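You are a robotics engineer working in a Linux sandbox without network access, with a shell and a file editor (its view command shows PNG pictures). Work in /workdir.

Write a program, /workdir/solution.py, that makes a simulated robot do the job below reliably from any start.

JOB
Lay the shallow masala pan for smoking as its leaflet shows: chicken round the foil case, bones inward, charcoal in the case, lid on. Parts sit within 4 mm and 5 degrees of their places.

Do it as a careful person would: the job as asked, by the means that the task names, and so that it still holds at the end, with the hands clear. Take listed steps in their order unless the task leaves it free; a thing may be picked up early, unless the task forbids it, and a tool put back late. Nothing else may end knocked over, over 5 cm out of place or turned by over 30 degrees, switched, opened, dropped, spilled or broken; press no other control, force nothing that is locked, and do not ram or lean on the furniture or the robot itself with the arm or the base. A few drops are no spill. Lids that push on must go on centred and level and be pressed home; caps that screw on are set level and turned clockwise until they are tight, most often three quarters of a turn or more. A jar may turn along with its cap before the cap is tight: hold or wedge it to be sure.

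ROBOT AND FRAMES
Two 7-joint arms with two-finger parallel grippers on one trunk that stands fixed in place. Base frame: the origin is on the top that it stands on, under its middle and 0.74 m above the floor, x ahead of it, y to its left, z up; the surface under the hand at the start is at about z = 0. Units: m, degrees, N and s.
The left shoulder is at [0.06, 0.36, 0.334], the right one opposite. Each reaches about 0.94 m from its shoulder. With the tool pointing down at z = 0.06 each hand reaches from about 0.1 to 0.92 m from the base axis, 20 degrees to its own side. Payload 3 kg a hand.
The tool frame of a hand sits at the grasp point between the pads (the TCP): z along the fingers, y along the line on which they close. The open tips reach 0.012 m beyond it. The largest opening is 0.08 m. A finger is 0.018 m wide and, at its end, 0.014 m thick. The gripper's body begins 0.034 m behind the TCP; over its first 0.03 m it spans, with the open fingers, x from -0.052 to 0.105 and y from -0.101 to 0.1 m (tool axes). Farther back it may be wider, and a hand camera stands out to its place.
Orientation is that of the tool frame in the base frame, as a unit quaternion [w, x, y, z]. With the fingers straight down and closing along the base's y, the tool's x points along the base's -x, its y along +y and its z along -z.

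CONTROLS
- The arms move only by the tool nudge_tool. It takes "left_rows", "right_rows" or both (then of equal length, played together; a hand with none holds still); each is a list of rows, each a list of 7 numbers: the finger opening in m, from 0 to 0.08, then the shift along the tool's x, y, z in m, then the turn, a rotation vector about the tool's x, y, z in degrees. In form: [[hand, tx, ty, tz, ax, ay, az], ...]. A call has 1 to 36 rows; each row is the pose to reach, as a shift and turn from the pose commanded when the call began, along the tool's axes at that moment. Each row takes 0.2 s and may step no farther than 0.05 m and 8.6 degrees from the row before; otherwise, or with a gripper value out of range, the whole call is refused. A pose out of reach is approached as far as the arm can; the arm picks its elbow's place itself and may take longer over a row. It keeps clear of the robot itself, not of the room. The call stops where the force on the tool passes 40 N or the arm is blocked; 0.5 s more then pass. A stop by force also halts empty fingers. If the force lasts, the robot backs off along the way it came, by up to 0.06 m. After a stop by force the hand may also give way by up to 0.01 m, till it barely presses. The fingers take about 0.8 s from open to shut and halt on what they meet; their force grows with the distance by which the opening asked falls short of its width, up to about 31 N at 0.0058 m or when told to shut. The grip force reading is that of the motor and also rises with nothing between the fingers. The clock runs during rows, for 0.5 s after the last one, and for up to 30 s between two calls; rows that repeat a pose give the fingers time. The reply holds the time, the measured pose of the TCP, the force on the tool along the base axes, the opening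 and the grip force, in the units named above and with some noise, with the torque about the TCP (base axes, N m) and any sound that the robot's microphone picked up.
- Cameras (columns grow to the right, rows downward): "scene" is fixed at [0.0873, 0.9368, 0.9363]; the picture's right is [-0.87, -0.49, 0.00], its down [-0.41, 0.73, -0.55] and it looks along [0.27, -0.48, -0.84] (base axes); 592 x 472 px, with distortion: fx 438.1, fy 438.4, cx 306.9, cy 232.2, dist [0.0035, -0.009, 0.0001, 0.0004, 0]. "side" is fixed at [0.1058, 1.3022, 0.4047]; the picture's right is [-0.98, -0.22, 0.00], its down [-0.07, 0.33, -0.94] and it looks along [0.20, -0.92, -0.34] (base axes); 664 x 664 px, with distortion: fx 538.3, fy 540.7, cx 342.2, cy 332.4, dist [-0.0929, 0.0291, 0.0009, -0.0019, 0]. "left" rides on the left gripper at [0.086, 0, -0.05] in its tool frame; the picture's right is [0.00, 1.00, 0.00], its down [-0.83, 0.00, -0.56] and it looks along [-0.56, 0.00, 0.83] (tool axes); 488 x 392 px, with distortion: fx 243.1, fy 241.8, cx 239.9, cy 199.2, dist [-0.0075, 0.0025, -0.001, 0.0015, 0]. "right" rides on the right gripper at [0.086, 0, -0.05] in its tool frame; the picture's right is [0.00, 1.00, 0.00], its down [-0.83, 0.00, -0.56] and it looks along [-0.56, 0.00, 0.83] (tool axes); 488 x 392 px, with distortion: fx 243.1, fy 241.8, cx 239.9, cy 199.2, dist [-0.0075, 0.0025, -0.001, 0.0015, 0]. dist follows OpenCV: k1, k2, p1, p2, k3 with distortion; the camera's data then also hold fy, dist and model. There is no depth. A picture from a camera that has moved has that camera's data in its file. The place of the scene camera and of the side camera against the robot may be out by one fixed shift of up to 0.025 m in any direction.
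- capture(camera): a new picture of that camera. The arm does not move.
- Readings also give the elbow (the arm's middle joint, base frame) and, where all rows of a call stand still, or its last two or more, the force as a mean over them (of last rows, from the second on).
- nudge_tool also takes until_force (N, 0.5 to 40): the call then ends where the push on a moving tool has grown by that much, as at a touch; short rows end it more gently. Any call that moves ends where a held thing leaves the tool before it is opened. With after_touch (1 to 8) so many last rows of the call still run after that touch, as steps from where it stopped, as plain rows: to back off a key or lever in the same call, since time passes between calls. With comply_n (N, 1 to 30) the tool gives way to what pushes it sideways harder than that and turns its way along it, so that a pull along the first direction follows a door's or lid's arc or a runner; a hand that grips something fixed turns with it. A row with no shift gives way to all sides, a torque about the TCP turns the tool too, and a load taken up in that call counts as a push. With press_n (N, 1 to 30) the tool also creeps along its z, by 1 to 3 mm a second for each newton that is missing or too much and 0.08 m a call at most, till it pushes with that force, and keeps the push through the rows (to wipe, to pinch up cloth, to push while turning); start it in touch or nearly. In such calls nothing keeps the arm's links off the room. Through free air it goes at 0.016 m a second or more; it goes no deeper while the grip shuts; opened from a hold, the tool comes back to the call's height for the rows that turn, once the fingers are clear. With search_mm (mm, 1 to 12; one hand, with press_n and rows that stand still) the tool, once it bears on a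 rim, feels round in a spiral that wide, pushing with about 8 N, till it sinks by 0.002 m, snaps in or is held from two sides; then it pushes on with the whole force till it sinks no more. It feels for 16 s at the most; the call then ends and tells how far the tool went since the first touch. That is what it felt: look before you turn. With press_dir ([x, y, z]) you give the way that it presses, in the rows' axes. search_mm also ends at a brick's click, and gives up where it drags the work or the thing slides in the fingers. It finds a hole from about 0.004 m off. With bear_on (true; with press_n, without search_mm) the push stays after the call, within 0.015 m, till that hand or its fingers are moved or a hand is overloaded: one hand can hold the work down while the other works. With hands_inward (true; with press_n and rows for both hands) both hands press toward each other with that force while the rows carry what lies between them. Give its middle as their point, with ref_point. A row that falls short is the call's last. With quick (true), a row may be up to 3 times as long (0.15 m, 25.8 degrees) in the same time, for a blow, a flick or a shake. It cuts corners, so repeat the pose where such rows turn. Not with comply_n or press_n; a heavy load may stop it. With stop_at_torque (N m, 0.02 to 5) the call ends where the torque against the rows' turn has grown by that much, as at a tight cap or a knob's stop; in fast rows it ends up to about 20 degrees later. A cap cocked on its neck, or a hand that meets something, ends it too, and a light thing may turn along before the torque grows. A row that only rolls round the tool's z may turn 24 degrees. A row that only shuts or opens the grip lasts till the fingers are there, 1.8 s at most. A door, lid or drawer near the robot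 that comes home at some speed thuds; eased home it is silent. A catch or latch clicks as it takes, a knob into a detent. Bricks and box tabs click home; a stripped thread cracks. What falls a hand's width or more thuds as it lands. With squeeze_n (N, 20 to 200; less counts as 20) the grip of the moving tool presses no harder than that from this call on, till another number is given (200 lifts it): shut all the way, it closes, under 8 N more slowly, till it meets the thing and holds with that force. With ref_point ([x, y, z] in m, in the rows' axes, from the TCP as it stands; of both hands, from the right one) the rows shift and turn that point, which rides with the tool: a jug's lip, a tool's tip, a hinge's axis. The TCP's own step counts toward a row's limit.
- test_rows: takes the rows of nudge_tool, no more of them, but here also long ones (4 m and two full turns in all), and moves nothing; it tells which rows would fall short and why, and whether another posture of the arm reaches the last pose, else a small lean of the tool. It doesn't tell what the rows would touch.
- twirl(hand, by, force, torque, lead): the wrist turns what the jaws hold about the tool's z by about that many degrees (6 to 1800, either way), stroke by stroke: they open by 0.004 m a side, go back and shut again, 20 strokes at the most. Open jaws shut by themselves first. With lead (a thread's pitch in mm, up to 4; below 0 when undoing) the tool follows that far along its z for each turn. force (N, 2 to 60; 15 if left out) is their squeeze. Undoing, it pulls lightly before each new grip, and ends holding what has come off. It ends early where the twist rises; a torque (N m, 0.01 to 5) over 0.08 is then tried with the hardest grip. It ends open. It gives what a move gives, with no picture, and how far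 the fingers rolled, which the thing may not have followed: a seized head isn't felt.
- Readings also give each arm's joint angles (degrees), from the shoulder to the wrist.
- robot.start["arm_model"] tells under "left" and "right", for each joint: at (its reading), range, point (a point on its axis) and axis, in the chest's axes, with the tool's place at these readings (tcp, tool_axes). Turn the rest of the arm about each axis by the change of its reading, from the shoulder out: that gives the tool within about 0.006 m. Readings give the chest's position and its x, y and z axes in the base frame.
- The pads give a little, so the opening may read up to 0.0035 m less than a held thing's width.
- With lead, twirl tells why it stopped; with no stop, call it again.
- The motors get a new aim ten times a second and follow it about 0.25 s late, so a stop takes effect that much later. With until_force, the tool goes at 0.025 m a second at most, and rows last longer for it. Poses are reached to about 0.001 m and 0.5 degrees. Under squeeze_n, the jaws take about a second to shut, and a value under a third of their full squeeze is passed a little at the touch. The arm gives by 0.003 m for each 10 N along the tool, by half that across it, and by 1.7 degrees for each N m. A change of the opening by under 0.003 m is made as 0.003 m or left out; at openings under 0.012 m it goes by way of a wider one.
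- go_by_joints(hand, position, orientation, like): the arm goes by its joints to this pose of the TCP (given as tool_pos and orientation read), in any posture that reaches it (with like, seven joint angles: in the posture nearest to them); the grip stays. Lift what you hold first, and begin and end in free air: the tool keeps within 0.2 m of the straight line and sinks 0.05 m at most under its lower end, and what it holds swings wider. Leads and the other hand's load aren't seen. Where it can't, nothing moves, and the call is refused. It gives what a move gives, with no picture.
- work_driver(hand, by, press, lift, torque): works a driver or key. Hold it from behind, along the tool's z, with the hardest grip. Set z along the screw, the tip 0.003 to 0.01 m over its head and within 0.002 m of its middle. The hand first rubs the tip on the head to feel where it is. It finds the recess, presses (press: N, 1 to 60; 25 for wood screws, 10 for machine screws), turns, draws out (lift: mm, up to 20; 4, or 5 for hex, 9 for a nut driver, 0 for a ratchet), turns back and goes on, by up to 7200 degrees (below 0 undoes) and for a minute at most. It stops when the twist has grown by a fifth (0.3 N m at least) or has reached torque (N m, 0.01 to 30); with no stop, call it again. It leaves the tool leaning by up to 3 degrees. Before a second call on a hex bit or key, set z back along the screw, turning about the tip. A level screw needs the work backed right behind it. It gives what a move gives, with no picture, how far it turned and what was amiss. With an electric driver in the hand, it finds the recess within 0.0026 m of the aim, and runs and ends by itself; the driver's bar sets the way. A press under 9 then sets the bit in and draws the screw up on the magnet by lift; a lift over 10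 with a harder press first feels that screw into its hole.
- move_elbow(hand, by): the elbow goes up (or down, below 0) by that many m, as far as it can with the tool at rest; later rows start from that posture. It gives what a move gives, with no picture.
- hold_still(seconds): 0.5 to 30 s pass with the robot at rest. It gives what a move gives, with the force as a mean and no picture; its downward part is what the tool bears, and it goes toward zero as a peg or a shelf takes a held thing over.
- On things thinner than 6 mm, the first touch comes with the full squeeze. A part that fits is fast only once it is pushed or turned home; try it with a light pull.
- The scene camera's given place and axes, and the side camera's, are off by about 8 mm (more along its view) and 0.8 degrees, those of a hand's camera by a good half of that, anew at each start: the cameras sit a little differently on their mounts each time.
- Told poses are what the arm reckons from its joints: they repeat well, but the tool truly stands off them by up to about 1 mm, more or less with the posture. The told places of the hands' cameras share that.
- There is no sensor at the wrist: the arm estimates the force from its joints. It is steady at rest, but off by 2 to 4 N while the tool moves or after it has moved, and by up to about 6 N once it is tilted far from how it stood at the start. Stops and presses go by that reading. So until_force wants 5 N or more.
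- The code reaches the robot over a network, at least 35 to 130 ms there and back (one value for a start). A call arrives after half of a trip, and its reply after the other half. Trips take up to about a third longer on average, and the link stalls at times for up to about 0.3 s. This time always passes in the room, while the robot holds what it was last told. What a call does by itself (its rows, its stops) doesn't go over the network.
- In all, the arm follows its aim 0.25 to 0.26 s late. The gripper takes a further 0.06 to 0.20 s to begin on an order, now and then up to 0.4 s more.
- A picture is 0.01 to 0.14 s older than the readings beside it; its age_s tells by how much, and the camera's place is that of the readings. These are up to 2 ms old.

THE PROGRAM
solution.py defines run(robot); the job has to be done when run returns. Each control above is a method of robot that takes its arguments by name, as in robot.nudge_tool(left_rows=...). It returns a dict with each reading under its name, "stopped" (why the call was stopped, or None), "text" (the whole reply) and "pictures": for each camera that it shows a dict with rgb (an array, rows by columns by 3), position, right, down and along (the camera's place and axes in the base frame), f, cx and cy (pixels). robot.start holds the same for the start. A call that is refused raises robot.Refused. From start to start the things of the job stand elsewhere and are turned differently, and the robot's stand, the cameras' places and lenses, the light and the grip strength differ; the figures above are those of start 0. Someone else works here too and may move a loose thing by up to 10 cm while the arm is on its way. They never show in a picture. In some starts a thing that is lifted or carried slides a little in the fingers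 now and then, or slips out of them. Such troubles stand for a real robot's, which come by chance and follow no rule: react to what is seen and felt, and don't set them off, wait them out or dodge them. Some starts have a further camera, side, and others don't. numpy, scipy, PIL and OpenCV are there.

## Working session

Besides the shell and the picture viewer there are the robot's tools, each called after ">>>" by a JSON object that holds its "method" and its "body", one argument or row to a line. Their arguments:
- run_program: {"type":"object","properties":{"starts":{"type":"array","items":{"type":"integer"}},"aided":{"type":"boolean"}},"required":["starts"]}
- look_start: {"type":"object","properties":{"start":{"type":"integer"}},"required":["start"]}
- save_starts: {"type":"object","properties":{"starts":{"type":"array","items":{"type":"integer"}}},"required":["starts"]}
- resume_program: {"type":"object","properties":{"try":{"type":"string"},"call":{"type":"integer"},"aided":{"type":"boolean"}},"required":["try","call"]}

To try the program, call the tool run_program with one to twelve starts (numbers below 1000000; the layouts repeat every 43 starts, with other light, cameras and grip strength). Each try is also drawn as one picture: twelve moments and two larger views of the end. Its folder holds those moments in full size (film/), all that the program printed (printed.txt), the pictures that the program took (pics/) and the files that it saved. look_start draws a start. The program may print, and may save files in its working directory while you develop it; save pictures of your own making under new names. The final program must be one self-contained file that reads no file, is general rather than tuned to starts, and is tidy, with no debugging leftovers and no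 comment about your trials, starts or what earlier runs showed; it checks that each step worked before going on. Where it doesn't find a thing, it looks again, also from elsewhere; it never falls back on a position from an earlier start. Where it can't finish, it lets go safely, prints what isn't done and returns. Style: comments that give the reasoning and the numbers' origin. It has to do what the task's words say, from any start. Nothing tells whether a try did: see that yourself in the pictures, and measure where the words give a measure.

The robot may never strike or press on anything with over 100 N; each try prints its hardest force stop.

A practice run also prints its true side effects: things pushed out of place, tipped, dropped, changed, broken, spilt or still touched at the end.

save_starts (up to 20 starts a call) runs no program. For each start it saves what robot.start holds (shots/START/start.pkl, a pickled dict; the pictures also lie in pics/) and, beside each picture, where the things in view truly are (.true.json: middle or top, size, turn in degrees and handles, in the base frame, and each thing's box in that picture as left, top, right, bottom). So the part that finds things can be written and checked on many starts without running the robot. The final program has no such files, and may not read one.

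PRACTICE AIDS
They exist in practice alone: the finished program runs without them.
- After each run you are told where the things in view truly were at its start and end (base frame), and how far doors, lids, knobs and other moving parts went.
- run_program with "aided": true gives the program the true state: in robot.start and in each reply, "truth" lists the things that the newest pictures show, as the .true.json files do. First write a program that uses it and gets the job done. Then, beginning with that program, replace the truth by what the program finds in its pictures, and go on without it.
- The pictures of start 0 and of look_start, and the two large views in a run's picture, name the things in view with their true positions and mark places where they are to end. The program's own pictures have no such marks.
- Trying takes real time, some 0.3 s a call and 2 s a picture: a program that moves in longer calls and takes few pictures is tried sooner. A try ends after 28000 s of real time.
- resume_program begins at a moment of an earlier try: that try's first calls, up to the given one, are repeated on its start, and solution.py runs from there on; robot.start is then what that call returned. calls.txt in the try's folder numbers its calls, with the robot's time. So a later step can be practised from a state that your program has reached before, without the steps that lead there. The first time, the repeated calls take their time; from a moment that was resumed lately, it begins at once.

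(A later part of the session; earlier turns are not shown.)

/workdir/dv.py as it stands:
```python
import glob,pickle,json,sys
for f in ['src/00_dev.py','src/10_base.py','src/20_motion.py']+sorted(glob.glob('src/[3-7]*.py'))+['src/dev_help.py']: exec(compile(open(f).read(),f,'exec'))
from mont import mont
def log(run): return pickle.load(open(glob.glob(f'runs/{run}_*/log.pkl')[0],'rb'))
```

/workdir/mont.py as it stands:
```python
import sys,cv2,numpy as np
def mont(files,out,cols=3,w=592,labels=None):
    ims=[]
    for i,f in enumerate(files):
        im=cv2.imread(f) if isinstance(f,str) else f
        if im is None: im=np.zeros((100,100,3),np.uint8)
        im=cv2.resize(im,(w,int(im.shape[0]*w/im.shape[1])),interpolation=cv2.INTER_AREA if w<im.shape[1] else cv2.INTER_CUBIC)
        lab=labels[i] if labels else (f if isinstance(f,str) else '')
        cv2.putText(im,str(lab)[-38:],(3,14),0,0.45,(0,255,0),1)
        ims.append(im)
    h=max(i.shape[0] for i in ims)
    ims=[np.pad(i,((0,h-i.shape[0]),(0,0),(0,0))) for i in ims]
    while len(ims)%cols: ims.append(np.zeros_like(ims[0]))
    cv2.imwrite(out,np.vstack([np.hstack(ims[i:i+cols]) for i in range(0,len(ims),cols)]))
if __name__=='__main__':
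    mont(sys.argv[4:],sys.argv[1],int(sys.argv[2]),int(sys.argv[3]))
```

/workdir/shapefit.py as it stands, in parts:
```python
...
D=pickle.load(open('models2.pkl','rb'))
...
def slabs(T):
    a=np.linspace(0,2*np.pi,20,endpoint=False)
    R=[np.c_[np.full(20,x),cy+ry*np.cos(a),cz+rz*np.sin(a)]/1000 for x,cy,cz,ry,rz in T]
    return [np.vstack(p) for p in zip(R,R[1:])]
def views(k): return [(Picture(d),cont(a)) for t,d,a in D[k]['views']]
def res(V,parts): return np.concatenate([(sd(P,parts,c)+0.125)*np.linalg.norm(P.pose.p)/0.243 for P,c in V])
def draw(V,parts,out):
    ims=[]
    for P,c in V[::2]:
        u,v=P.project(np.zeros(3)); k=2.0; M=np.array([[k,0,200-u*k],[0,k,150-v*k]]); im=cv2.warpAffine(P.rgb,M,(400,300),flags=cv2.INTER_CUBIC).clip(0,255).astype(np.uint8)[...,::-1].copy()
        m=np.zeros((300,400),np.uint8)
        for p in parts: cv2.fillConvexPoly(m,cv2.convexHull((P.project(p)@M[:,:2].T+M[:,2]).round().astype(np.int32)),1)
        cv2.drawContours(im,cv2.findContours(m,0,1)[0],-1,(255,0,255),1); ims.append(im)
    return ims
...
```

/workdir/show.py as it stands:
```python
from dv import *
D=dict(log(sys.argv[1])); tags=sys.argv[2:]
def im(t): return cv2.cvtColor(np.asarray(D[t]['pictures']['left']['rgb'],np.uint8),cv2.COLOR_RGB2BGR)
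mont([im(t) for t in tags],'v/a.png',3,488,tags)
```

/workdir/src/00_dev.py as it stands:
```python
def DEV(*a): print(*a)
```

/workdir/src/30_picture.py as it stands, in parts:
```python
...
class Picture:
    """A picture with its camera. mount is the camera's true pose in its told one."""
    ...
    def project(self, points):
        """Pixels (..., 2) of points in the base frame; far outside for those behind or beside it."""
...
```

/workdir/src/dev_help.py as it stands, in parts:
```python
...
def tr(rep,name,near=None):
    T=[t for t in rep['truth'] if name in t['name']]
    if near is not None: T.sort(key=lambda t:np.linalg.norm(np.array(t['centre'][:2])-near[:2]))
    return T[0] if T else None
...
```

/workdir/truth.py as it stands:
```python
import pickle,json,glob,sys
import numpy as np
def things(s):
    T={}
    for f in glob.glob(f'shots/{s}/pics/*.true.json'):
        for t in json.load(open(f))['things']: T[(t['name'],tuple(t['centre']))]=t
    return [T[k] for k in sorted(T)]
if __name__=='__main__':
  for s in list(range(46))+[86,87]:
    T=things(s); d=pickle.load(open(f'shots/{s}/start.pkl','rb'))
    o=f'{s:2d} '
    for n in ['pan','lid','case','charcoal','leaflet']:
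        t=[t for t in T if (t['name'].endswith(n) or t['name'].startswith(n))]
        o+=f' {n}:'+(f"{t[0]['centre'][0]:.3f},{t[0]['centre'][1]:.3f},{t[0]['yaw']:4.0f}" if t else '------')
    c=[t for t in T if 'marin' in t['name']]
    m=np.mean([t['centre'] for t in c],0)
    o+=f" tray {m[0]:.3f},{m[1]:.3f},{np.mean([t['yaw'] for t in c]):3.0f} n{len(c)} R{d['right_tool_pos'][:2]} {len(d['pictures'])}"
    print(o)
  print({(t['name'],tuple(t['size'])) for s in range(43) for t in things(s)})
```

```bash
cd /workdir && cat e8.py e11.py a3.py fake.py; ls runs; python3 - <<'E'
from dv import *
for r in ['019','020','021','023','025']:
    L=log(r); print(r,[t for t,_ in L])
L=log('020'); print({k:(v if k!='pictures' and k!='truth' and k!='text' else '...') for k,v in L[0][1].items()}); print({k:v for k,v in L[0][1]['pictures']['left'].items() if k!='rgb'}); print(L[0][1]['truth'][:3])
E
```

```text
def rot_x(d): return rot_vec([np.radians(d),0,0])
def best(L,sts):
    c=[L.options(st)[1].min(initial=np.inf) for st in sts]; print('COST',np.round(c)); return sts[int(np.argmin(np.array(c)+5*np.arange(len(c))))]
def pick(robot,L,g,w,tag,name,**k):
    L.set_grip(w); L.travel([g.at_height(0.12),g]); snap(robot,L,f'{tag} hover',name); L.move(g.at_height(g.p[2]+0.04)); snap(robot,L,f'{tag} low',name)
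    L.move(g,step=0.008); L.set_grip(0,squeeze_n=k.get('sq',20)); snap(robot,L,f'{tag} shut',name); L.move(g.at_height(0.13))
def put(robot,L,st,tag,name,near,play=0.008):
    g=st[-1]; L.travel(st); snap(robot,L,f'{tag} over',name); L.move(*st[1:-1],g.shifted([0,0,0.02])); snap(robot,L,f'{tag} near',name)
    L.move(g,step=0.003); print('FORCE',L.reply['left_ft_force'],((L.pose.p-g.p)*1000).round(1)); L.set_grip(L.width+play); L.load=np.zeros((0,4))
    L.move(g.shifted([0,0,0.035]),step=0.01); snap(robot,L,f'{tag} off',name,near); L.move(*st[-2::-1]); return snap(robot,L,f'{tag} set',name,near)
def work(robot):
    S=robot.start; print(S.keys())
    if 'arm_model' not in S: S['arm_model']=pickle.load(open('/workdir/shots/11/start.pkl','rb'))['arm_model']
    room=Room(robot); L=room.arms['left']; room.leaflet=flat(0.532,0.65,0); pan=flat(0.300,0.464,0,-1); mid=[0.355,0.731]
    M=flat(0.659,0.229,0.012,151-90)
    Gs=[Pose([0,0,0.005],pointing_down(y,l)) for y in (0,180,90,270) for l in (0,15,-15)]
    cs=[L.effort([(M@G).at_height(0.12),M@G]) for G in Gs]; print('COSTS',np.round(cs)); G=Gs[int(np.argmin(cs))]
    pick(robot,L,M@G,0.05,'coal0','charcoal')
    G2=Pose([0.010,0,0.006],pointing_down(180,52)); UP=Pose([0,0,0.0045],rot_y(-92))
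    cands=[flat(mid[0],mid[1],0.016,y) for y in range(0,360,45)]
    cs=[L.effort([(W@G2).at_height(0.13),W@G2])+L.effort([(W@G).at_height(0.13),W@G]) for W in cands]; print('COSTS',np.round(cs)); W=cands[int(np.argmin(cs))]
    g=W@G; c=tr(put(robot,L,[g.at_height(0.12),g],'coal0','charcoal',W.p),'charcoal'); M=flat(*c['centre'],c['yaw']-90)
    pick(robot,L,M@G2,0.04,'coal1','charcoal')
    st=best(L,[[(W@UP@G2).at_height(0.14),W@UP@G2] for W in cands])
    c=tr(put(robot,L,st,'coal1','charcoal',W.p),'charcoal'); print(c); B=tpose(c)
    for az in (180,90,0,-90):
        for el in (80,40):
            g=view_pose(B.p,az,el,0.125)
            try: L.travel([g.at_height(0.13),g]); L.move(g); snap(robot,L,f'stand {az} {el}','charcoal'); L.move(g.at_height(0.13))
            except Failed as e: print('SKIP',e)
    G3=Pose([0,0,0.0165+0.012-0.007],pointing_down(180)); pick(robot,L,B@G3,0.04,'coal2','charcoal')
    g=pan@Pose([0,0,0.009+0.0168])@G3; print(tr(put(robot,L,[g.at_height(0.13),g],'coal2','charcoal',pan.p,0.005),'charcoal'))
    c=[0.249,0.154]; g=Pose([c[0],c[1],0.05],pointing_down(180)); g=best(L,[[g.at_height(0.13),g] for g in [Pose([c[0],c[1],0.05],pointing_down(y)) for y in (180,135,90,45,0)]])[1]; pick(robot,L,g,0.06,'lid','lid',sq=200)
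    L.move(g.at_height(0.17)); print(robot.hold_still(seconds=1)['left_ft_force']); L.load=np.array([[*p,0.02] for p in circle(0.105,0.03,16)])
    g=best(L,[[g.at_height(0.17),g] for g in [Pose([*pan.p[:2],0.12],pointing_down(y)) for y in (180,135,90,45,0,225)]]); L.travel(g); g=g[1]; snap(robot,L,'lid over','lid'); L.move(g.at_height(0.135)); snap(robot,L,'lid near','lid')
    L.move(g.at_height(0.105),step=0.001,until_force=12); print('LID',L.pose.p,L.reply['left_ft_force']); L.set_grip(0.06); snap(robot,L,'lid open','lid'); L.move(g.at_height(0.2)); snap(robot,L,'lid set','lid')
def rot_x(d): return rot_vec([np.radians(d),0,0])
def best(L,sts):
    c=[L.options(st)[1].min(initial=np.inf) for st in sts]; print('COST',np.round(c)); return sts[int(np.argmin(np.array(c)+5*np.arange(len(c))))]
def pick(robot,L,g,w,tag,name,**k):
    L.set_grip(w); L.travel([g.at_height(0.12),g]); snap(robot,L,f'{tag} hover',name); L.move(g.at_height(g.p[2]+0.04)); snap(robot,L,f'{tag} low',name)
    L.move(g,step=0.008); L.set_grip(0,squeeze_n=k.get('sq',20)); snap(robot,L,f'{tag} shut',name); L.move(g.at_height(0.13))
def put(robot,L,st,tag,name,near,play=0.008):
    g=st[-1]; L.travel(st); snap(robot,L,f'{tag} over',name); L.move(*st[1:-1],g.shifted([0,0,0.02])); snap(robot,L,f'{tag} near',name)
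    L.move(g,step=0.003); print('FORCE',L.reply['left_ft_force'],((L.pose.p-g.p)*1000).round(1)); L.set_grip(L.width+play); L.load=np.zeros((0,4))
    L.move(g.shifted([0,0,0.035]),step=0.01); snap(robot,L,f'{tag} off',name,near); L.move(*st[-2::-1]); return snap(robot,L,f'{tag} set',name,near)
def work(robot):
    room,L,S=setup(robot); rng=np.random.default_rng(1)
    p=tr(S,'masala'); pan=flat(*p['centre'][:2],0,(p['yaw']+90)%180-90)
    c=np.array(tr(S,'case')['centre'])
    pick(robot,L,best(L,[[g.at_height(0.12),g] for g in [Pose([c[0],c[1],0.024],pointing_down(y)) for y in (180,150,210,120,240,90,270)]])[1],0.08,'case','case')
    g=Pose([*pan.p[:2],0.032],pointing_down(180)); put(robot,L,[g.at_height(0.13),g],'case','case',pan.p,0.012)
    c=tr(S,'charcoal'); M=flat(*c['centre'],c['yaw']-90)
    G2=Pose([0.011,0,0.0065],pointing_down(180,54)); UP=Pose([0,0,0.0053],rot_y(-94))
    pick(robot,L,M@G2,0.04,'coal1','charcoal')
    W=flat(0.54,0.2,0.012,0); g0=W@UP@G2
    b=tr(put(robot,L,[g0.at_height(0.14),g0],'coal1','charcoal',W.p),'charcoal'); print('STAND',b)
    def body(t): return flat(*t['centre'],t['yaw'])
    TIP=np.array([0.75,-0.66,0]); AX=np.cross([0,0,1],TIP)
    G3=Pose([0,-0.002,0.0235],pointing_down(90))
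    if L.effort([(body(b)@G3).at_height(0.12),body(b)@G3])>100: G3=Pose([0,-0.002,0.0235],pointing_down(270))
    pick(robot,L,body(b)@G3,0.037,'coal2','charcoal')
    first=True
    for k,(push,step) in enumerate([(p,s) for s in (0.0005,0.001,0.003) for p in (0.005,0.0035,0.007,0.002,0.001)]):
        goal=pan@Pose([0,0,0.028]); g=goal@G3
        if b['tilt']<3: g=goal@Pose(R=rot_vec(AX*np.radians(4)))@G3
        if first: L.travel([g.at_height(0.13),g]); snap(robot,L,'coal2 over'); L.move(g.shifted([0,0,0.012])); first=False
        else: L.move(g.shifted([0,0,0.012]))
        a=tr(snap(robot,L,f'near {k}'),'charcoal')
        g=g.shifted(goal.p+[0,0,0.012]-a['centre']+0.002*(goal.R@TIP))
        L.move(g,step=0.002); f=L.reply['left_ft_force']; w=L.width
        L.set_grip(L.width+0.009); g=(goal@G3).shifted([0,0,0.0005]); L.move(g); c1=tr(snap(robot,L,f'open {k}'),'charcoal')
        far=g.shifted(-(push+0.002)*(goal.R@TIP)); L.move(far,step=0.001); c2=tr(snap(robot,L,f'pushed {k}'),'charcoal')
        L.move(g,step=step)
        L.move(g.shifted([0,0,0.035]),step=0.01)
        if k%5==0: robot.hold_still(seconds=20)
        r=snap(robot,L,f'rest {k}'); b=tr(r,'charcoal')
        print('TEST',push,step,'held',a['centre'],a['tilt'],a['yaw'],f[2],'open',c1['centre'],c1['tilt'],'pushed',c2['centre'],c2['tilt'],'rest',b['centre'],b['tilt'],b['yaw'],'case',tr(r,'case')['centre'][:2])
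        if b['tilt']>15: return
        g=body(b)@G3; L.move(g,step=0.01); L.set_grip(0,squeeze_n=20); L.move(g.shifted([0,0,0.012]),step=0.004)
from dv import *
from fake import Fake
from truth import things
import sys
def world(n,j4=None):
    rb=Fake(n); room=Room(rb); L=room.arms['left']; S=dict(truth=things(n))
    p=tr(S,'masala'); pan=flat(*p['centre'][:2],0,(p['yaw']+90)%180-90)
    room.leaflet=flat(0.53,pan.p[1]+0.19,0)
    room.arms['right'].reply=dict(rb.start); room.arms['right'].reply['right_joint angles']=[-90,-10,0,120,0,60,0]
    if j4: L.limits[3,1]=j4
    return room,L,S,pan
if __name__=='__main__':
  for n in (1,11,15,17,19,33,34,29,32,4):
   for j4 in (174,168):
    room,L,S,pan=world(n,j4); o=[]
    for i,(a,r) in enumerate(zip((10,130,250,50,170,290,90,210,330),[0.075]*6+[0.083]*3)):
        cs=[]
        for lean in (35,38,42):
            grip=Pose([0.077-r,0,0.002],pointing_down(0,lean))
            goal=pan@Pose(rot_z(a)@[r,0,0.0235],rot_z(a)); g=goal@grip; L.load=np.array([[*(grip.inv()([x,0,0])),0.017] for x in (-0.025,0,0.022)])
            cs.append(min(L.options([g.at_height(0.12).shifted(-s*goal.R[:,0]),g.at_height(0.07).shifted(-0.002*goal.R[:,0]),g])[1].min(initial=999) for s in (0.005,0.05)))
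        o.append('/'.join('%3d'%c for c in cs))
    print('%2d'%n,j4,' | '.join(o))
import pickle,json,glob,numpy as np
class Fake:
    class Refused(Exception): pass
    def __init__(s,n): s.start=pickle.load(open(f'shots/{n}/start.pkl','rb'))
004_start1
005_start1
006_start1
007_start1
008_start1
009_start1
010_start1
011_start1
012_start1
013_start33
014_start34
015_start36
016_start34
017_start34
018_start34
019_start34
020_start11
021_start11
022_start34
023_start34
024_start34
025_start21
019 ['case hover', 'case low', 'case round', 'case up', 'case over', 'case near', 'case off', 'case set', '0 hover', '0 low', '0 round', '0 up', '0 over', '0 near', '0 off', '0 set', '1 hover', '1 low', '1 round', '1 up', '1 over', '1 near', '1 off', '1 set', '2 hover', '2 low', '2 round', '2 up', '2 over', '2 near', '2 off', '2 set', '3 hover', '3 low', '3 round', '3 up', '3 over', '3 near', '3 off', '3 set', '4 hover', '4 low', '4 round', '4 up', '4 over', '4 near', '4 off', '4 set', '5 hover', '5 low', '5 round', '5 up', '5 over', '5 near', '5 off', '5 set', '6pre hover', '6pre low', '6pre round', '6pre up', '6pre over', '6pre near', '6pre off', '6pre set', '6 hover', '6 low', '6 round', '6 up']
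020 ['overview', 'calib 180', 'calib 90', 'calib -90', 'case hover', 'case low', 'case shut', 'case over', 'case near', 'case off', 'case set', '0 hover', '0 low', '0 shut', '0 over', '0 near', '0 off', '0 set', '1 hover', '1 low', '1 shut', '1 over', '1 near', '1 off', '1 set', '2 hover', '2 low', '2 shut', '2 over', '2 near', '2 off', '2 set', '3 hover', '3 low', '3 shut', '3 over', '3 near', '3 off', '3 set', '4 hover', '4 low', '4 shut', '4 over', '4 near', '4 off', '4 set', '5 hover', '5 low', '5 shut', '5 over', '5 near', '5 off', '5 set', '6pre hover', '6pre low', '6pre shut', '6pre over', '6pre near', '6pre off', '6pre set', '6 hover', '6 low', '6 shut', '6 over', '6 near', '6 off', '6 set', '7pre hover', '7pre low', '7pre shut', '7pre over', '7pre near', '7pre off', '7pre set', '7 hover', '7 low', '7 shut', '7 over', '7 near', '7 off', '7 set', '8pre hover', '8pre low', '8pre shut', '8pre over', '8pre near', '8pre off', '8pre set', '8 hover', '8 low', '8 shut', '8 over', '8 near', '8 off', '8 set', 'pan 180', 'pan -90']
021 ['coal0 hover', 'coal0 low', 'coal0 shut', 'coal0 over', 'coal0 near', 'coal0 off', 'coal0 set', 'coal1 hover', 'coal1 low', 'coal1 shut', 'coal1 over', 'coal1 near', 'coal1 off', 'coal1 set', 'stand 180 80', 'stand 180 40', 'stand 90 80', 'stand 90 40', 'stand 0 80', 'stand 0 40', 'stand -90 80', 'stand -90 40', 'coal2 hover', 'coal2 low', 'coal2 shut', 'coal2 over', 'coal2 near', 'coal2 off', 'coal2 set', 'lid hover', 'lid low', 'lid shut']
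023 ['case hover', 'case low', 'case shut', 'case over', 'case near', 'case off', 'case set', 'coal1 hover', 'coal1 low', 'coal1 shut', 'coal1 over', 'coal1 near', 'coal1 off', 'coal1 set', 'coal2 hover', 'coal2 low', 'coal2 shut', 'coal2 over', 'near 2 0.0003', 'rest 2 0.0003', 'near 0 0.0003', 'rest 0 0.0003', 'near 1 0.0003', 'rest 1 0.0003', 'near 2 0.0003', 'rest 2 0.0003', 'near 3 0.0003', 'rest 3 0.0003', 'near 4 0.0003', 'rest 4 0.0003', 'near 6 0.0003', 'rest 6 0.0003', 'near 0 0.001', 'rest 0 0.001', 'near 1 0.001', 'rest 1 0.001', 'near 2 0.001', 'rest 2 0.001', 'near 3 0.001', 'rest 3 0.001', 'near 4 0.001', 'rest 4 0.001', 'near 6 0.001', 'rest 6 0.001', 'near 0 -0.0005', 'rest 0 -0.0005', 'near 1 -0.0005', 'rest 1 -0.0005', 'near 2 -0.0005', 'rest 2 -0.0005', 'near 3 -0.0005', 'rest 3 -0.0005', 'near 4 -0.0005', 'rest 4 -0.0005', 'near 6 -0.0005', 'rest 6 -0.0005', 'near 0 0.0003', 'rest 0 0.0003', 'near 1 0.0003', 'rest 1 0.0003', 'near 2 0.0003', 'rest 2 0.0003', 'near 3 0.0003', 'rest 3 0.0003', 'near 4 0.0003', 'rest 4 0.0003', 'near 6 0.0003', 'rest 6 0.0003']
025 ['case hover', 'case low', 'case shut', 'case over', 'case near', 'case off', 'case set', 'coal1 hover', 'coal1 low', 'coal1 shut', 'coal1 over', 'coal1 near', 'coal1 off', 'coal1 set', 'coal2 hover', 'coal2 low', 'coal2 shut', 'coal2 over', 'near 0', 'open 0', 'pushed 0', 'rest 0', 'near 1', 'open 1', 'pushed 1', 'rest 1', 'near 2', 'open 2', 'pushed 2', 'rest 2', 'near 3', 'open 3', 'pushed 3', 'rest 3', 'near 4', 'open 4', 'pushed 4', 'rest 4', 'near 5', 'open 5', 'pushed 5', 'rest 5', 'near 6', 'open 6', 'pushed 6', 'rest 6', 'near 7', 'open 7', 'pushed 7', 'rest 7', 'near 8', 'open 8', 'pushed 8', 'rest 8', 'near 9', 'open 9', 'pushed 9', 'rest 9', 'near 10', 'open 10', 'pushed 10', 'rest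 10', 'near 11', 'open 11', 'pushed 11', 'rest 11', 'near 12', 'open 12', 'pushed 12', 'rest 12', 'near 13', 'open 13', 'pushed 13', 'rest 13', 'near 14', 'open 14', 'pushed 14', 'rest 14']
{'stopped': None, 'text': '...', 'clock': 16.1, 'left_tool_pos': [0.4621, 0.3, 0.5422], 'left_orientation': [-0.192, 0.0, 0.981, -0.002], 'left_ft_force': [-0.1, 0.4, 1.2], 'left_torque': [-0.13, -0.06, 0.22], 'left_grip_width': 0.0799, 'left_grasp_force': 0.0, 'left_joint angles': [-59.0, -20.0, 52.9, 96.2, 13.6, 117.9, -6.7], 'left_elbow': [0.0849, 0.2728, 0.6482], 'right_tool_pos': [0.1996, -0.7001, 0.4199], 'right_orientation': [0.001, 0.706, 0.708, -0.001], 'right_ft_force': [0.3, -0.6, -0.4], 'right_torque': [0.0, 0.06, -0.04], 'right_grip_width': 0.0799, 'right_grasp_force': 0.1, 'right_joint angles': [-50.7, -36.1, -13.5, 138.9, -8.3, 76.4, 30.0], 'right_elbow': [-0.032, -0.2779, 0.6369], "left joints allow a turn about the tool's z of": [210.0, -210.0], 'chest position': [-0.0, -0.0, 0.3339], 'chest axes': [[1.0, 0.0, 0.0], [0.0, 1.0, 0.0], [0.0, 0.0, 1.0]], 'truth': '...', 'pictures': '...', 'taken': ''}
{'position': array([0.4008, 0.3006, 0.6212]), 'right': array([-0.0028,  1.    , -0.0036]), 'down': array([0.9774, 0.0035, 0.2112]), 'along': array([ 0.2112, -0.0028, -0.9774]), 'f': 243.1, 'cx': 239.9, 'cy': 199.2, 'fy': 241.8, 'dist': array([-0.0075,  0.0025, -0.001 ,  0.0015,  0.    ]), 'model': 'radial', 'age_s': 0.036}
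[{'name': 'shallow masala pan', 'centre': [0.3, 0.464, 0.038], 'size': [0.334, 0.246, 0.075], 'yaw': -1.0, 'tilt': 0, 'foot_top_z': [0.0, 0.075]}, {'name': 'marinated drumstick', 'centre': [0.263, 0.807, 0.019], 'size': [0.078, 0.035, 0.03], 'yaw': -8.0, 'tilt': 0, 'foot_top_z': [0.004, 0.035]}, {'name': 'marinated drumstick', 'centre': [0.259, 0.739, 0.019], 'size': [0.078, 0.035, 0.03], 'yaw': -8.0, 'tilt': 0, 'foot_top_z': [0.004, 0.035]}]
```

View /workdir/start0/pics/000_scene.png

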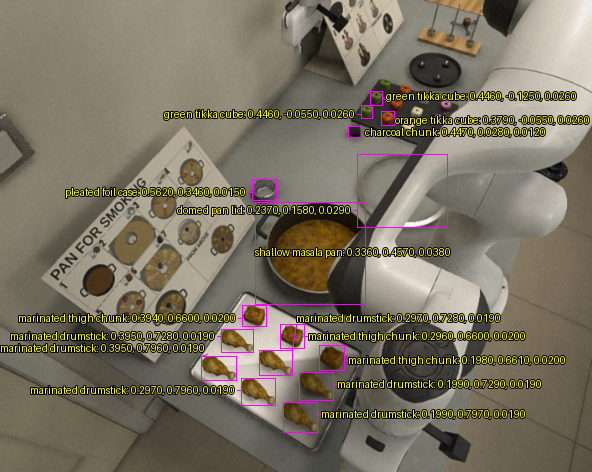

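```bash
cd /workdir && python3 show.py 020 overview 'calib 180' 'calib 90' 'case hover' 'case low' 'case near' '0 hover' '0 low' '0 shut' '4 over' '4 near' '4 off' && cp v/a.png v/b.png && python3 show.py 020 '6pre hover' '6pre low' '6 low' '6 shut' '6 over' '6 near' '8 off' '8 set' 'pan 180' 'pan -90' 'case set' 'case over'
```

```text
(no output)
```

View /workdir/v/b.png

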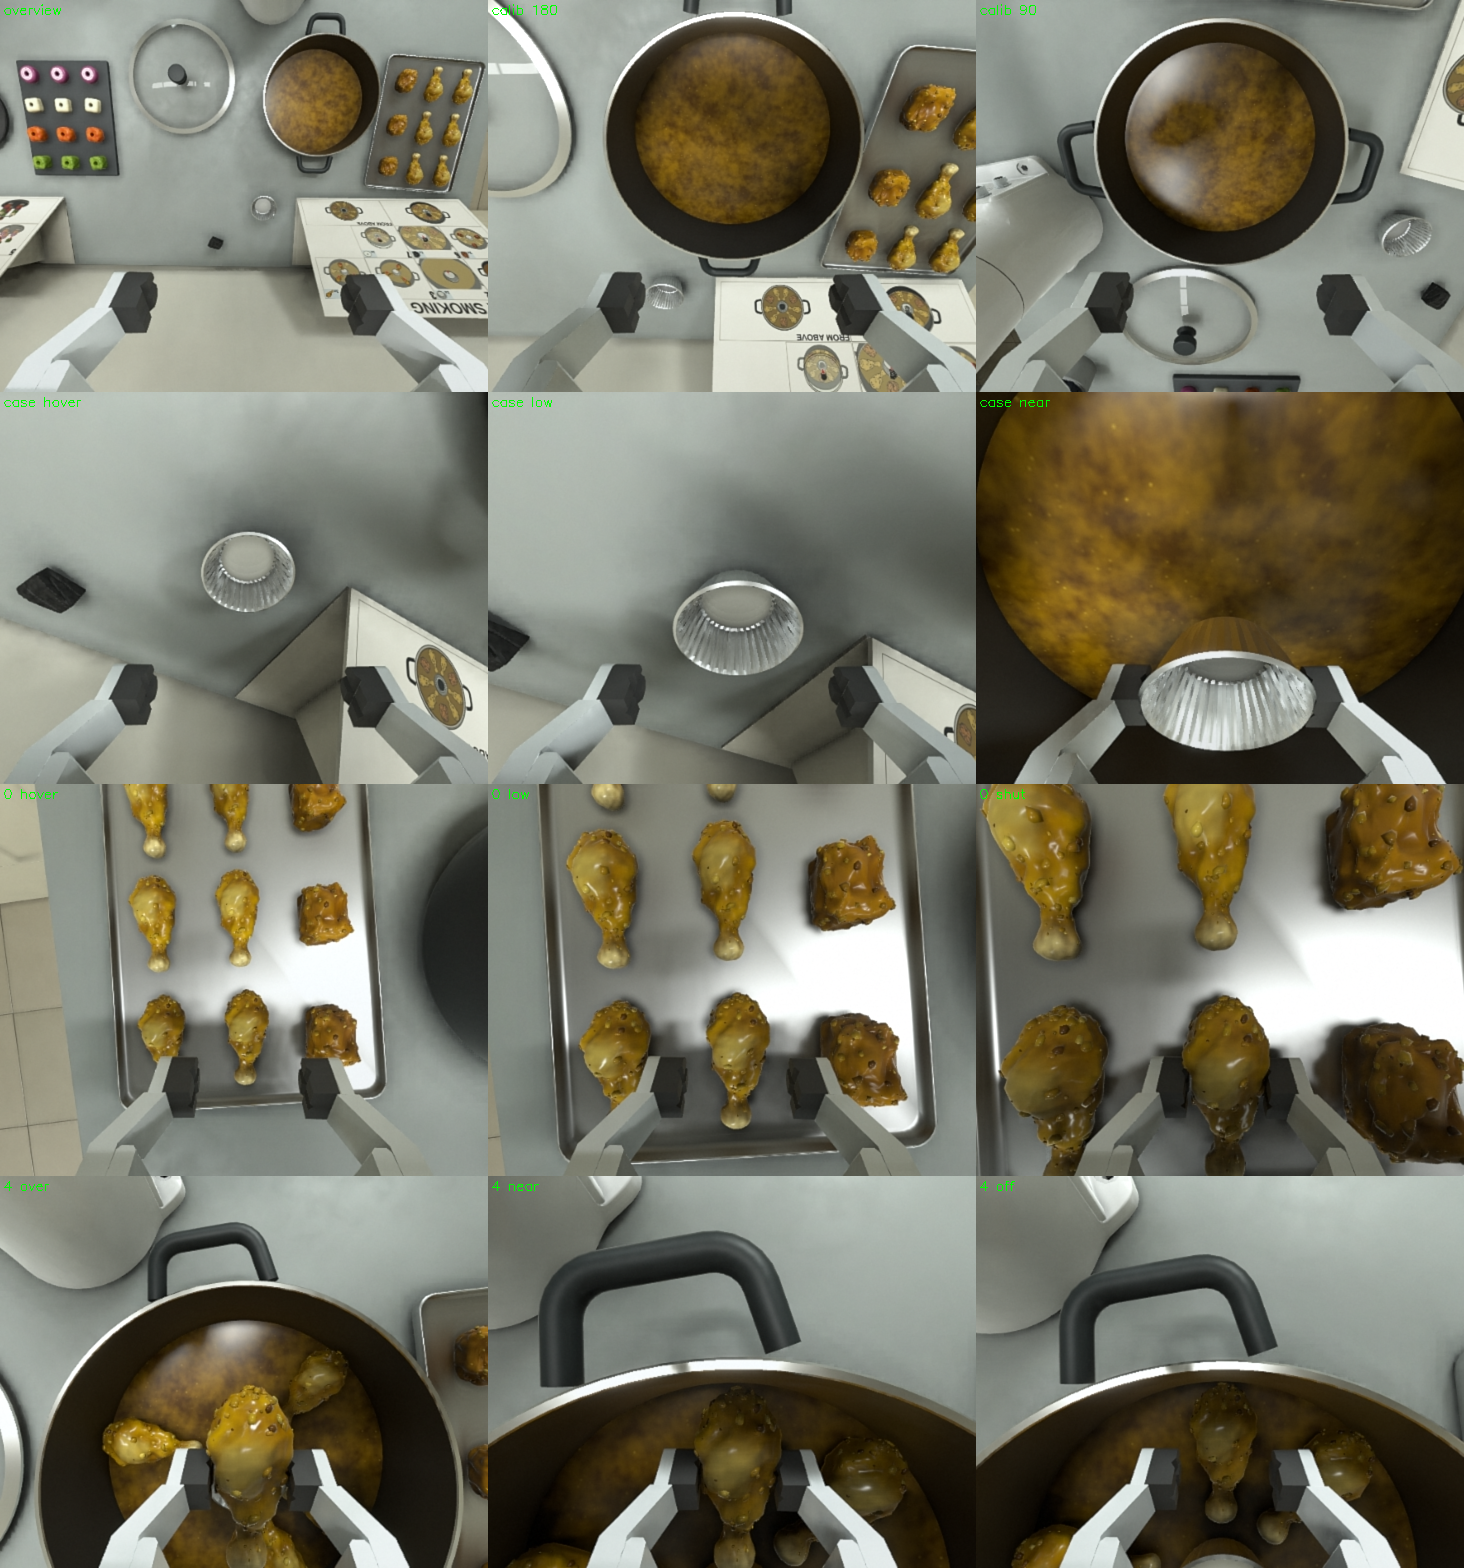

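View /workdir/v/a.png

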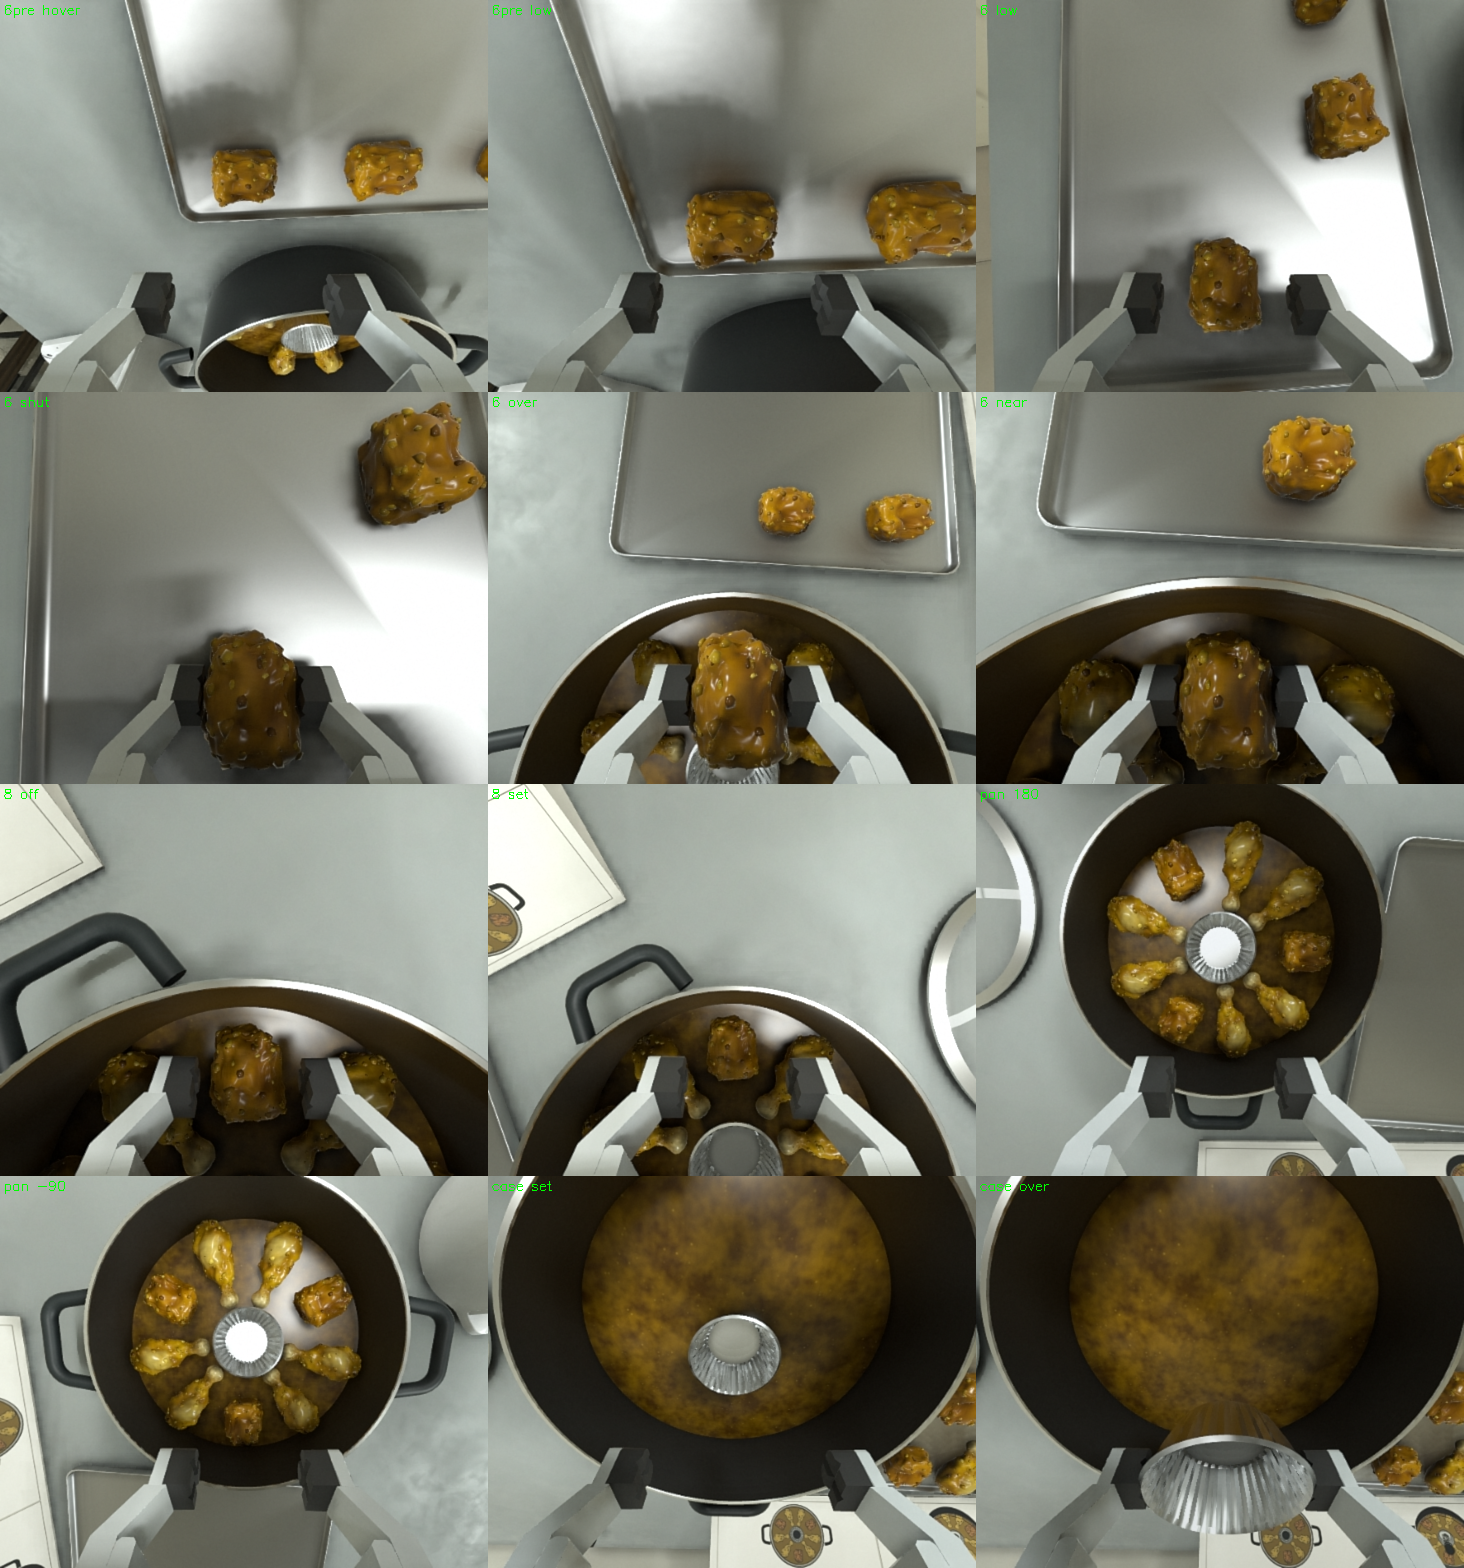

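```bash
cd /workdir && cat > shapefit2.py <<'E'
from shapefit import *
V=views('drum')
H=D['drum']['V']*1000; print(H.min(0),H.max(0)); print(H[H[:,0]<-28].round(1))
xs=np.array([-39,-37.5,-34,-30,-26,-21,-12,0,10,18,26,32,36,38.7])
r0=np.array([1.5,4.6,6.8,6.8,5,6.5,10,13.5,15.5,16.5,14.5,11,6,1.5])
cz=np.interp(xs,[-39,-20,0,15,39],[-8,-6,-3,-1,-1])
T0=np.c_[xs,0*xs-0.7,cz,r0,r0*0.95]
def f(x):
    T=T0.copy(); T[:,1:]=x[:-2].reshape(-1,4); T[[0,-1],0]=x[-2:]
    return np.r_[res(V,slabs(T)),2*np.diff(T[:,1:3],2,axis=0).ravel(),1.0*(T[:,3]-T[:,4]),0.5*(T[:,1:]-T0[:,1:]).ravel()],T
x0=np.r_[T0[:,1:].ravel(),xs[[0,-1]]]
lo=x0-np.r_[np.tile([3,7,3,3],len(xs)),1.4,1.5]; hi=x0+np.r_[np.tile([3,7,3,3],len(xs)),1.4,1.5]
lo[2:-2:4]=np.maximum(lo[2:-2:4],0.5); lo[3:-2:4]=np.maximum(lo[3:-2:4],0.5)
s=least_squares(lambda x:f(x)[0],x0,bounds=(lo,hi),max_nfev=14,loss='soft_l1',f_scale=1.0)
T=f(s.x)[1]; r=res(V,slabs(T)); print(T.round(1).tolist(),r.std(),r.mean()); ims=draw(V,slabs(T),'')
S=pickle.load(open('shapes.pkl','rb')); S['drum']=T; pickle.dump(S,open('shapes.pkl','wb')); mont(ims,'v/a.png',5,300,['']*20); print(S['thigh'].round(1).tolist())
E
time python3 shapefit2.py
```

```text
[-38.49850585 -18.10314345 -15.3       ] [39.12963516 15.92314121 16.35937937]
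[[-30.6   3.3   0.6]
 [-28.3  -4.4  -0.3]
 [-37.5  -0.4  -2.1]
 [-36.1   6.4  -3.5]
 [-36.7  -6.   -4.8]
 [-38.5   3.1  -6.7]
 [-36.3  -6.4  -9.8]
 [-34.3   8.7  -5.9]
 [-38.   -2.7 -12. ]
 [-36.2   6.5  -9.1]
 [-32.1  -8.5  -8.7]]
[[-38.5, -0.2, -7.7, 1.6, 1.6], [-37.5, -0.0, -7.4, 5.5, 5.2], [-34.0, 0.2, -7.1, 8.4, 7.3], [-30.0, 0.3, -6.9, 8.8, 6.9], [-26.0, 0.1, -7.1, 6.7, 6.0], [-21.0, -0.7, -6.1, 4.8, 4.6], [-12.0, -1.8, -4.0, 9.1, 8.4], [0.0, -0.4, -3.1, 14.4, 11.6], [10.0, -0.9, -0.8, 15.2, 16.2], [18.0, -0.7, -0.3, 17.7, 15.4], [26.0, -0.9, -1.8, 15.3, 13.3], [32.0, -1.3, -1.3, 11.6, 10.2], [36.0, -1.7, -0.7, 7.1, 5.0], [38.7, -1.4, -1.1, 1.7, 0.8]] 0.6042577743710703 -0.010402802663197203
[[24.4, -2.1, -9.7], [-22.1, 9.3, 10.3], [-16.8, -18.7, 6.2], [-8.9, 15.0, -15.2], [1.3, 5.3, 16.6], [-21.6, -4.5, -14.4], [11.4, -17.5, 3.2], [19.8, 14.4, 5.5], [2.0, -7.9, -15.5], [-19.3, -15.1, 11.2], [-12.0, 19.0, 1.4], [-21.3, 16.2, -10.0], [19.1, 16.1, -13.3], [15.6, 0.8, 8.7], [-2.9, -8.6, 10.9], [16.3, -12.4, -16.4], [-23.2, -10.0, 2.3], [-15.4, -14.0, -15.1], [-23.8, 9.8, -9.3], [-9.1, 5.5, -15.3], [-17.4, -10.0, 13.6], [3.4, -17.9, -12.0], [2.6, 16.7, -5.3], [-5.2, 14.5, 11.9], [-20.3, -0.4, 3.0], [12.7, 1.3, -15.0], [19.1, -9.6, 9.7], [12.9, -13.9, -3.7], [21.8, 6.4, 0.6], [-7.4, 17.0, -9.7]]
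real	0m48.099s
user	0m49.158s
sys	0m0.172s
```

View /workdir/v/a.png

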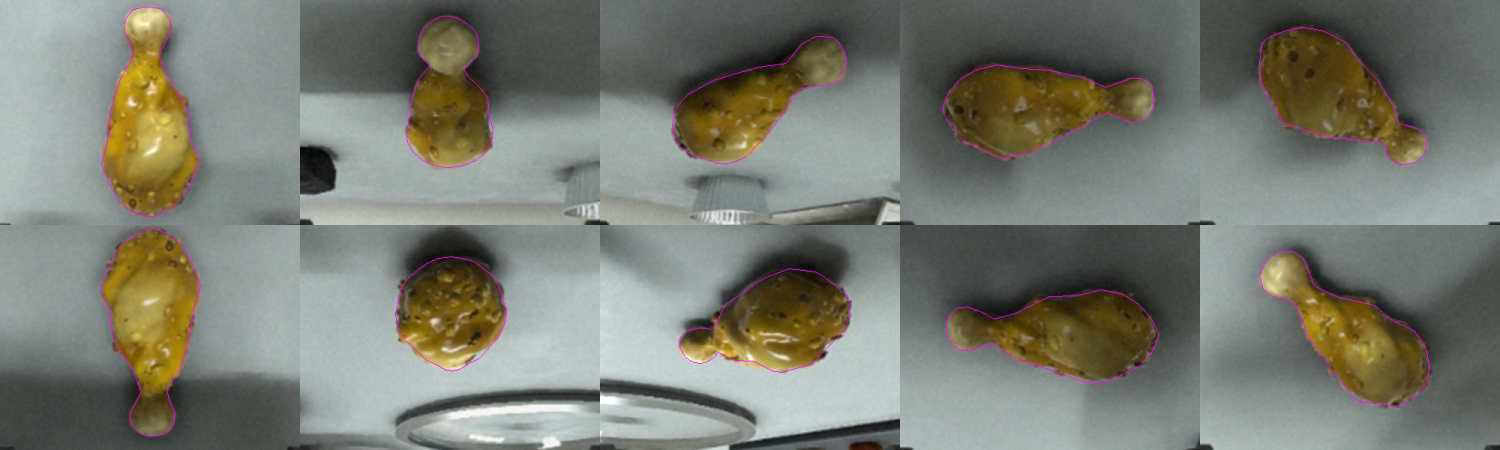

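```bash
cd /workdir && cat > z1.py <<'E'
from dv import *
def crop(D,tag,name,k,size=(372,300)):
    r=D[tag]; P=Picture(r['pictures']['left']); t=tr(r,name); u,v=P.project(np.array(t['centre']))
    M=np.array([[k,0,size[0]/2-u*k],[0,k,size[1]/2-v*k]]); return cv2.warpAffine(P.rgb,M,size,flags=cv2.INTER_CUBIC).clip(0,255).astype(np.uint8)[...,::-1].copy()
A=dict(log('020')); B=dict(log('021')); C=dict(log('025')); E=dict(log('019'))
L=[(A,'overview','case',6),(A,'case hover','case',3),(A,'case low','case',2.3),(A,'case set','case',3),(E,'case hover','case',3),(C,'case hover','case',3),(C,'case low','case',2.3),(A,'overview','lid',2.4),
(B,'lid hover','lid',0.75),(B,'lid low','lid',0.75),(B,'lid shut','lid',0.75),(A,'overview','charcoal',6),(B,'coal1 hover','charcoal',3),(B,'coal1 shut','charcoal',2),(B,'coal1 off','charcoal',3),(B,'coal2 low','charcoal',3),(C,'coal2 over','charcoal',2),(C,'near 1','charcoal',2),(C,'rest 1','charcoal',2.4),(C,'rest 3','charcoal',2.4)]
mont([crop(*l) for l in L],'v/a.png',4,372,[l[1] for l in L])
print([(tr(C[f'rest {k}'],'charcoal')['tilt']) for k in range(15)])
D=pickle.load(open('models2.pkl','rb')); print((D['coal']['V']*1000).round(1).tolist(), len(D['coal']['views']))
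E
python3 z1.py
```

```text
[0, 0, 0, 0, 0, 0, 0, 0, 0, 0, 0, 0, 0, 0, 7]
[[-0.0, 4.3, 14.9], [-8.0, -9.6, 12.2], [10.8, -5.3, 10.7], [-8.9, 12.5, 10.9], [-12.1, -13.1, 10.8], [16.0, 11.9, 10.3], [-16.6, 5.8, 8.4], [15.6, -3.7, 9.5], [-0.7, 12.8, 11.5], [-15.5, -13.4, 8.2], [16.5, -1.7, 10.0], [-15.3, 11.5, 9.5], [-1.9, -13.4, 8.3], [16.2, 12.4, 9.9], [-16.3, -12.6, 8.3], [19.6, -6.0, -4.3], [-15.0, 12.8, 8.7], [-10.8, -13.8, 8.3], [17.0, 12.0, 8.9], [-16.3, 11.8, 7.9], [15.4, -13.3, -2.0], [10.6, 13.6, -5.2], [-16.3, -11.7, 4.2], [20.0, -3.3, -5.9], [-15.6, 12.9, -2.0], [-1.6, -13.1, -8.3], [15.9, 12.7, -9.3], [-16.3, -0.5, -9.2], [15.0, -13.0, -9.5], [0.2, 13.4, -6.9], [-7.1, -10.8, -8.1], [15.9, 11.4, -11.0], [-16.0, 4.2, -7.6], [9.2, -13.5, -10.2], [13.9, 12.9, -10.9], [-12.5, -2.0, -11.4], [14.9, -6.6, -12.0], [-3.1, 6.1, -10.9], [-0.3, -11.3, -11.7], [4.0, 2.1, -12.0]] 20
```

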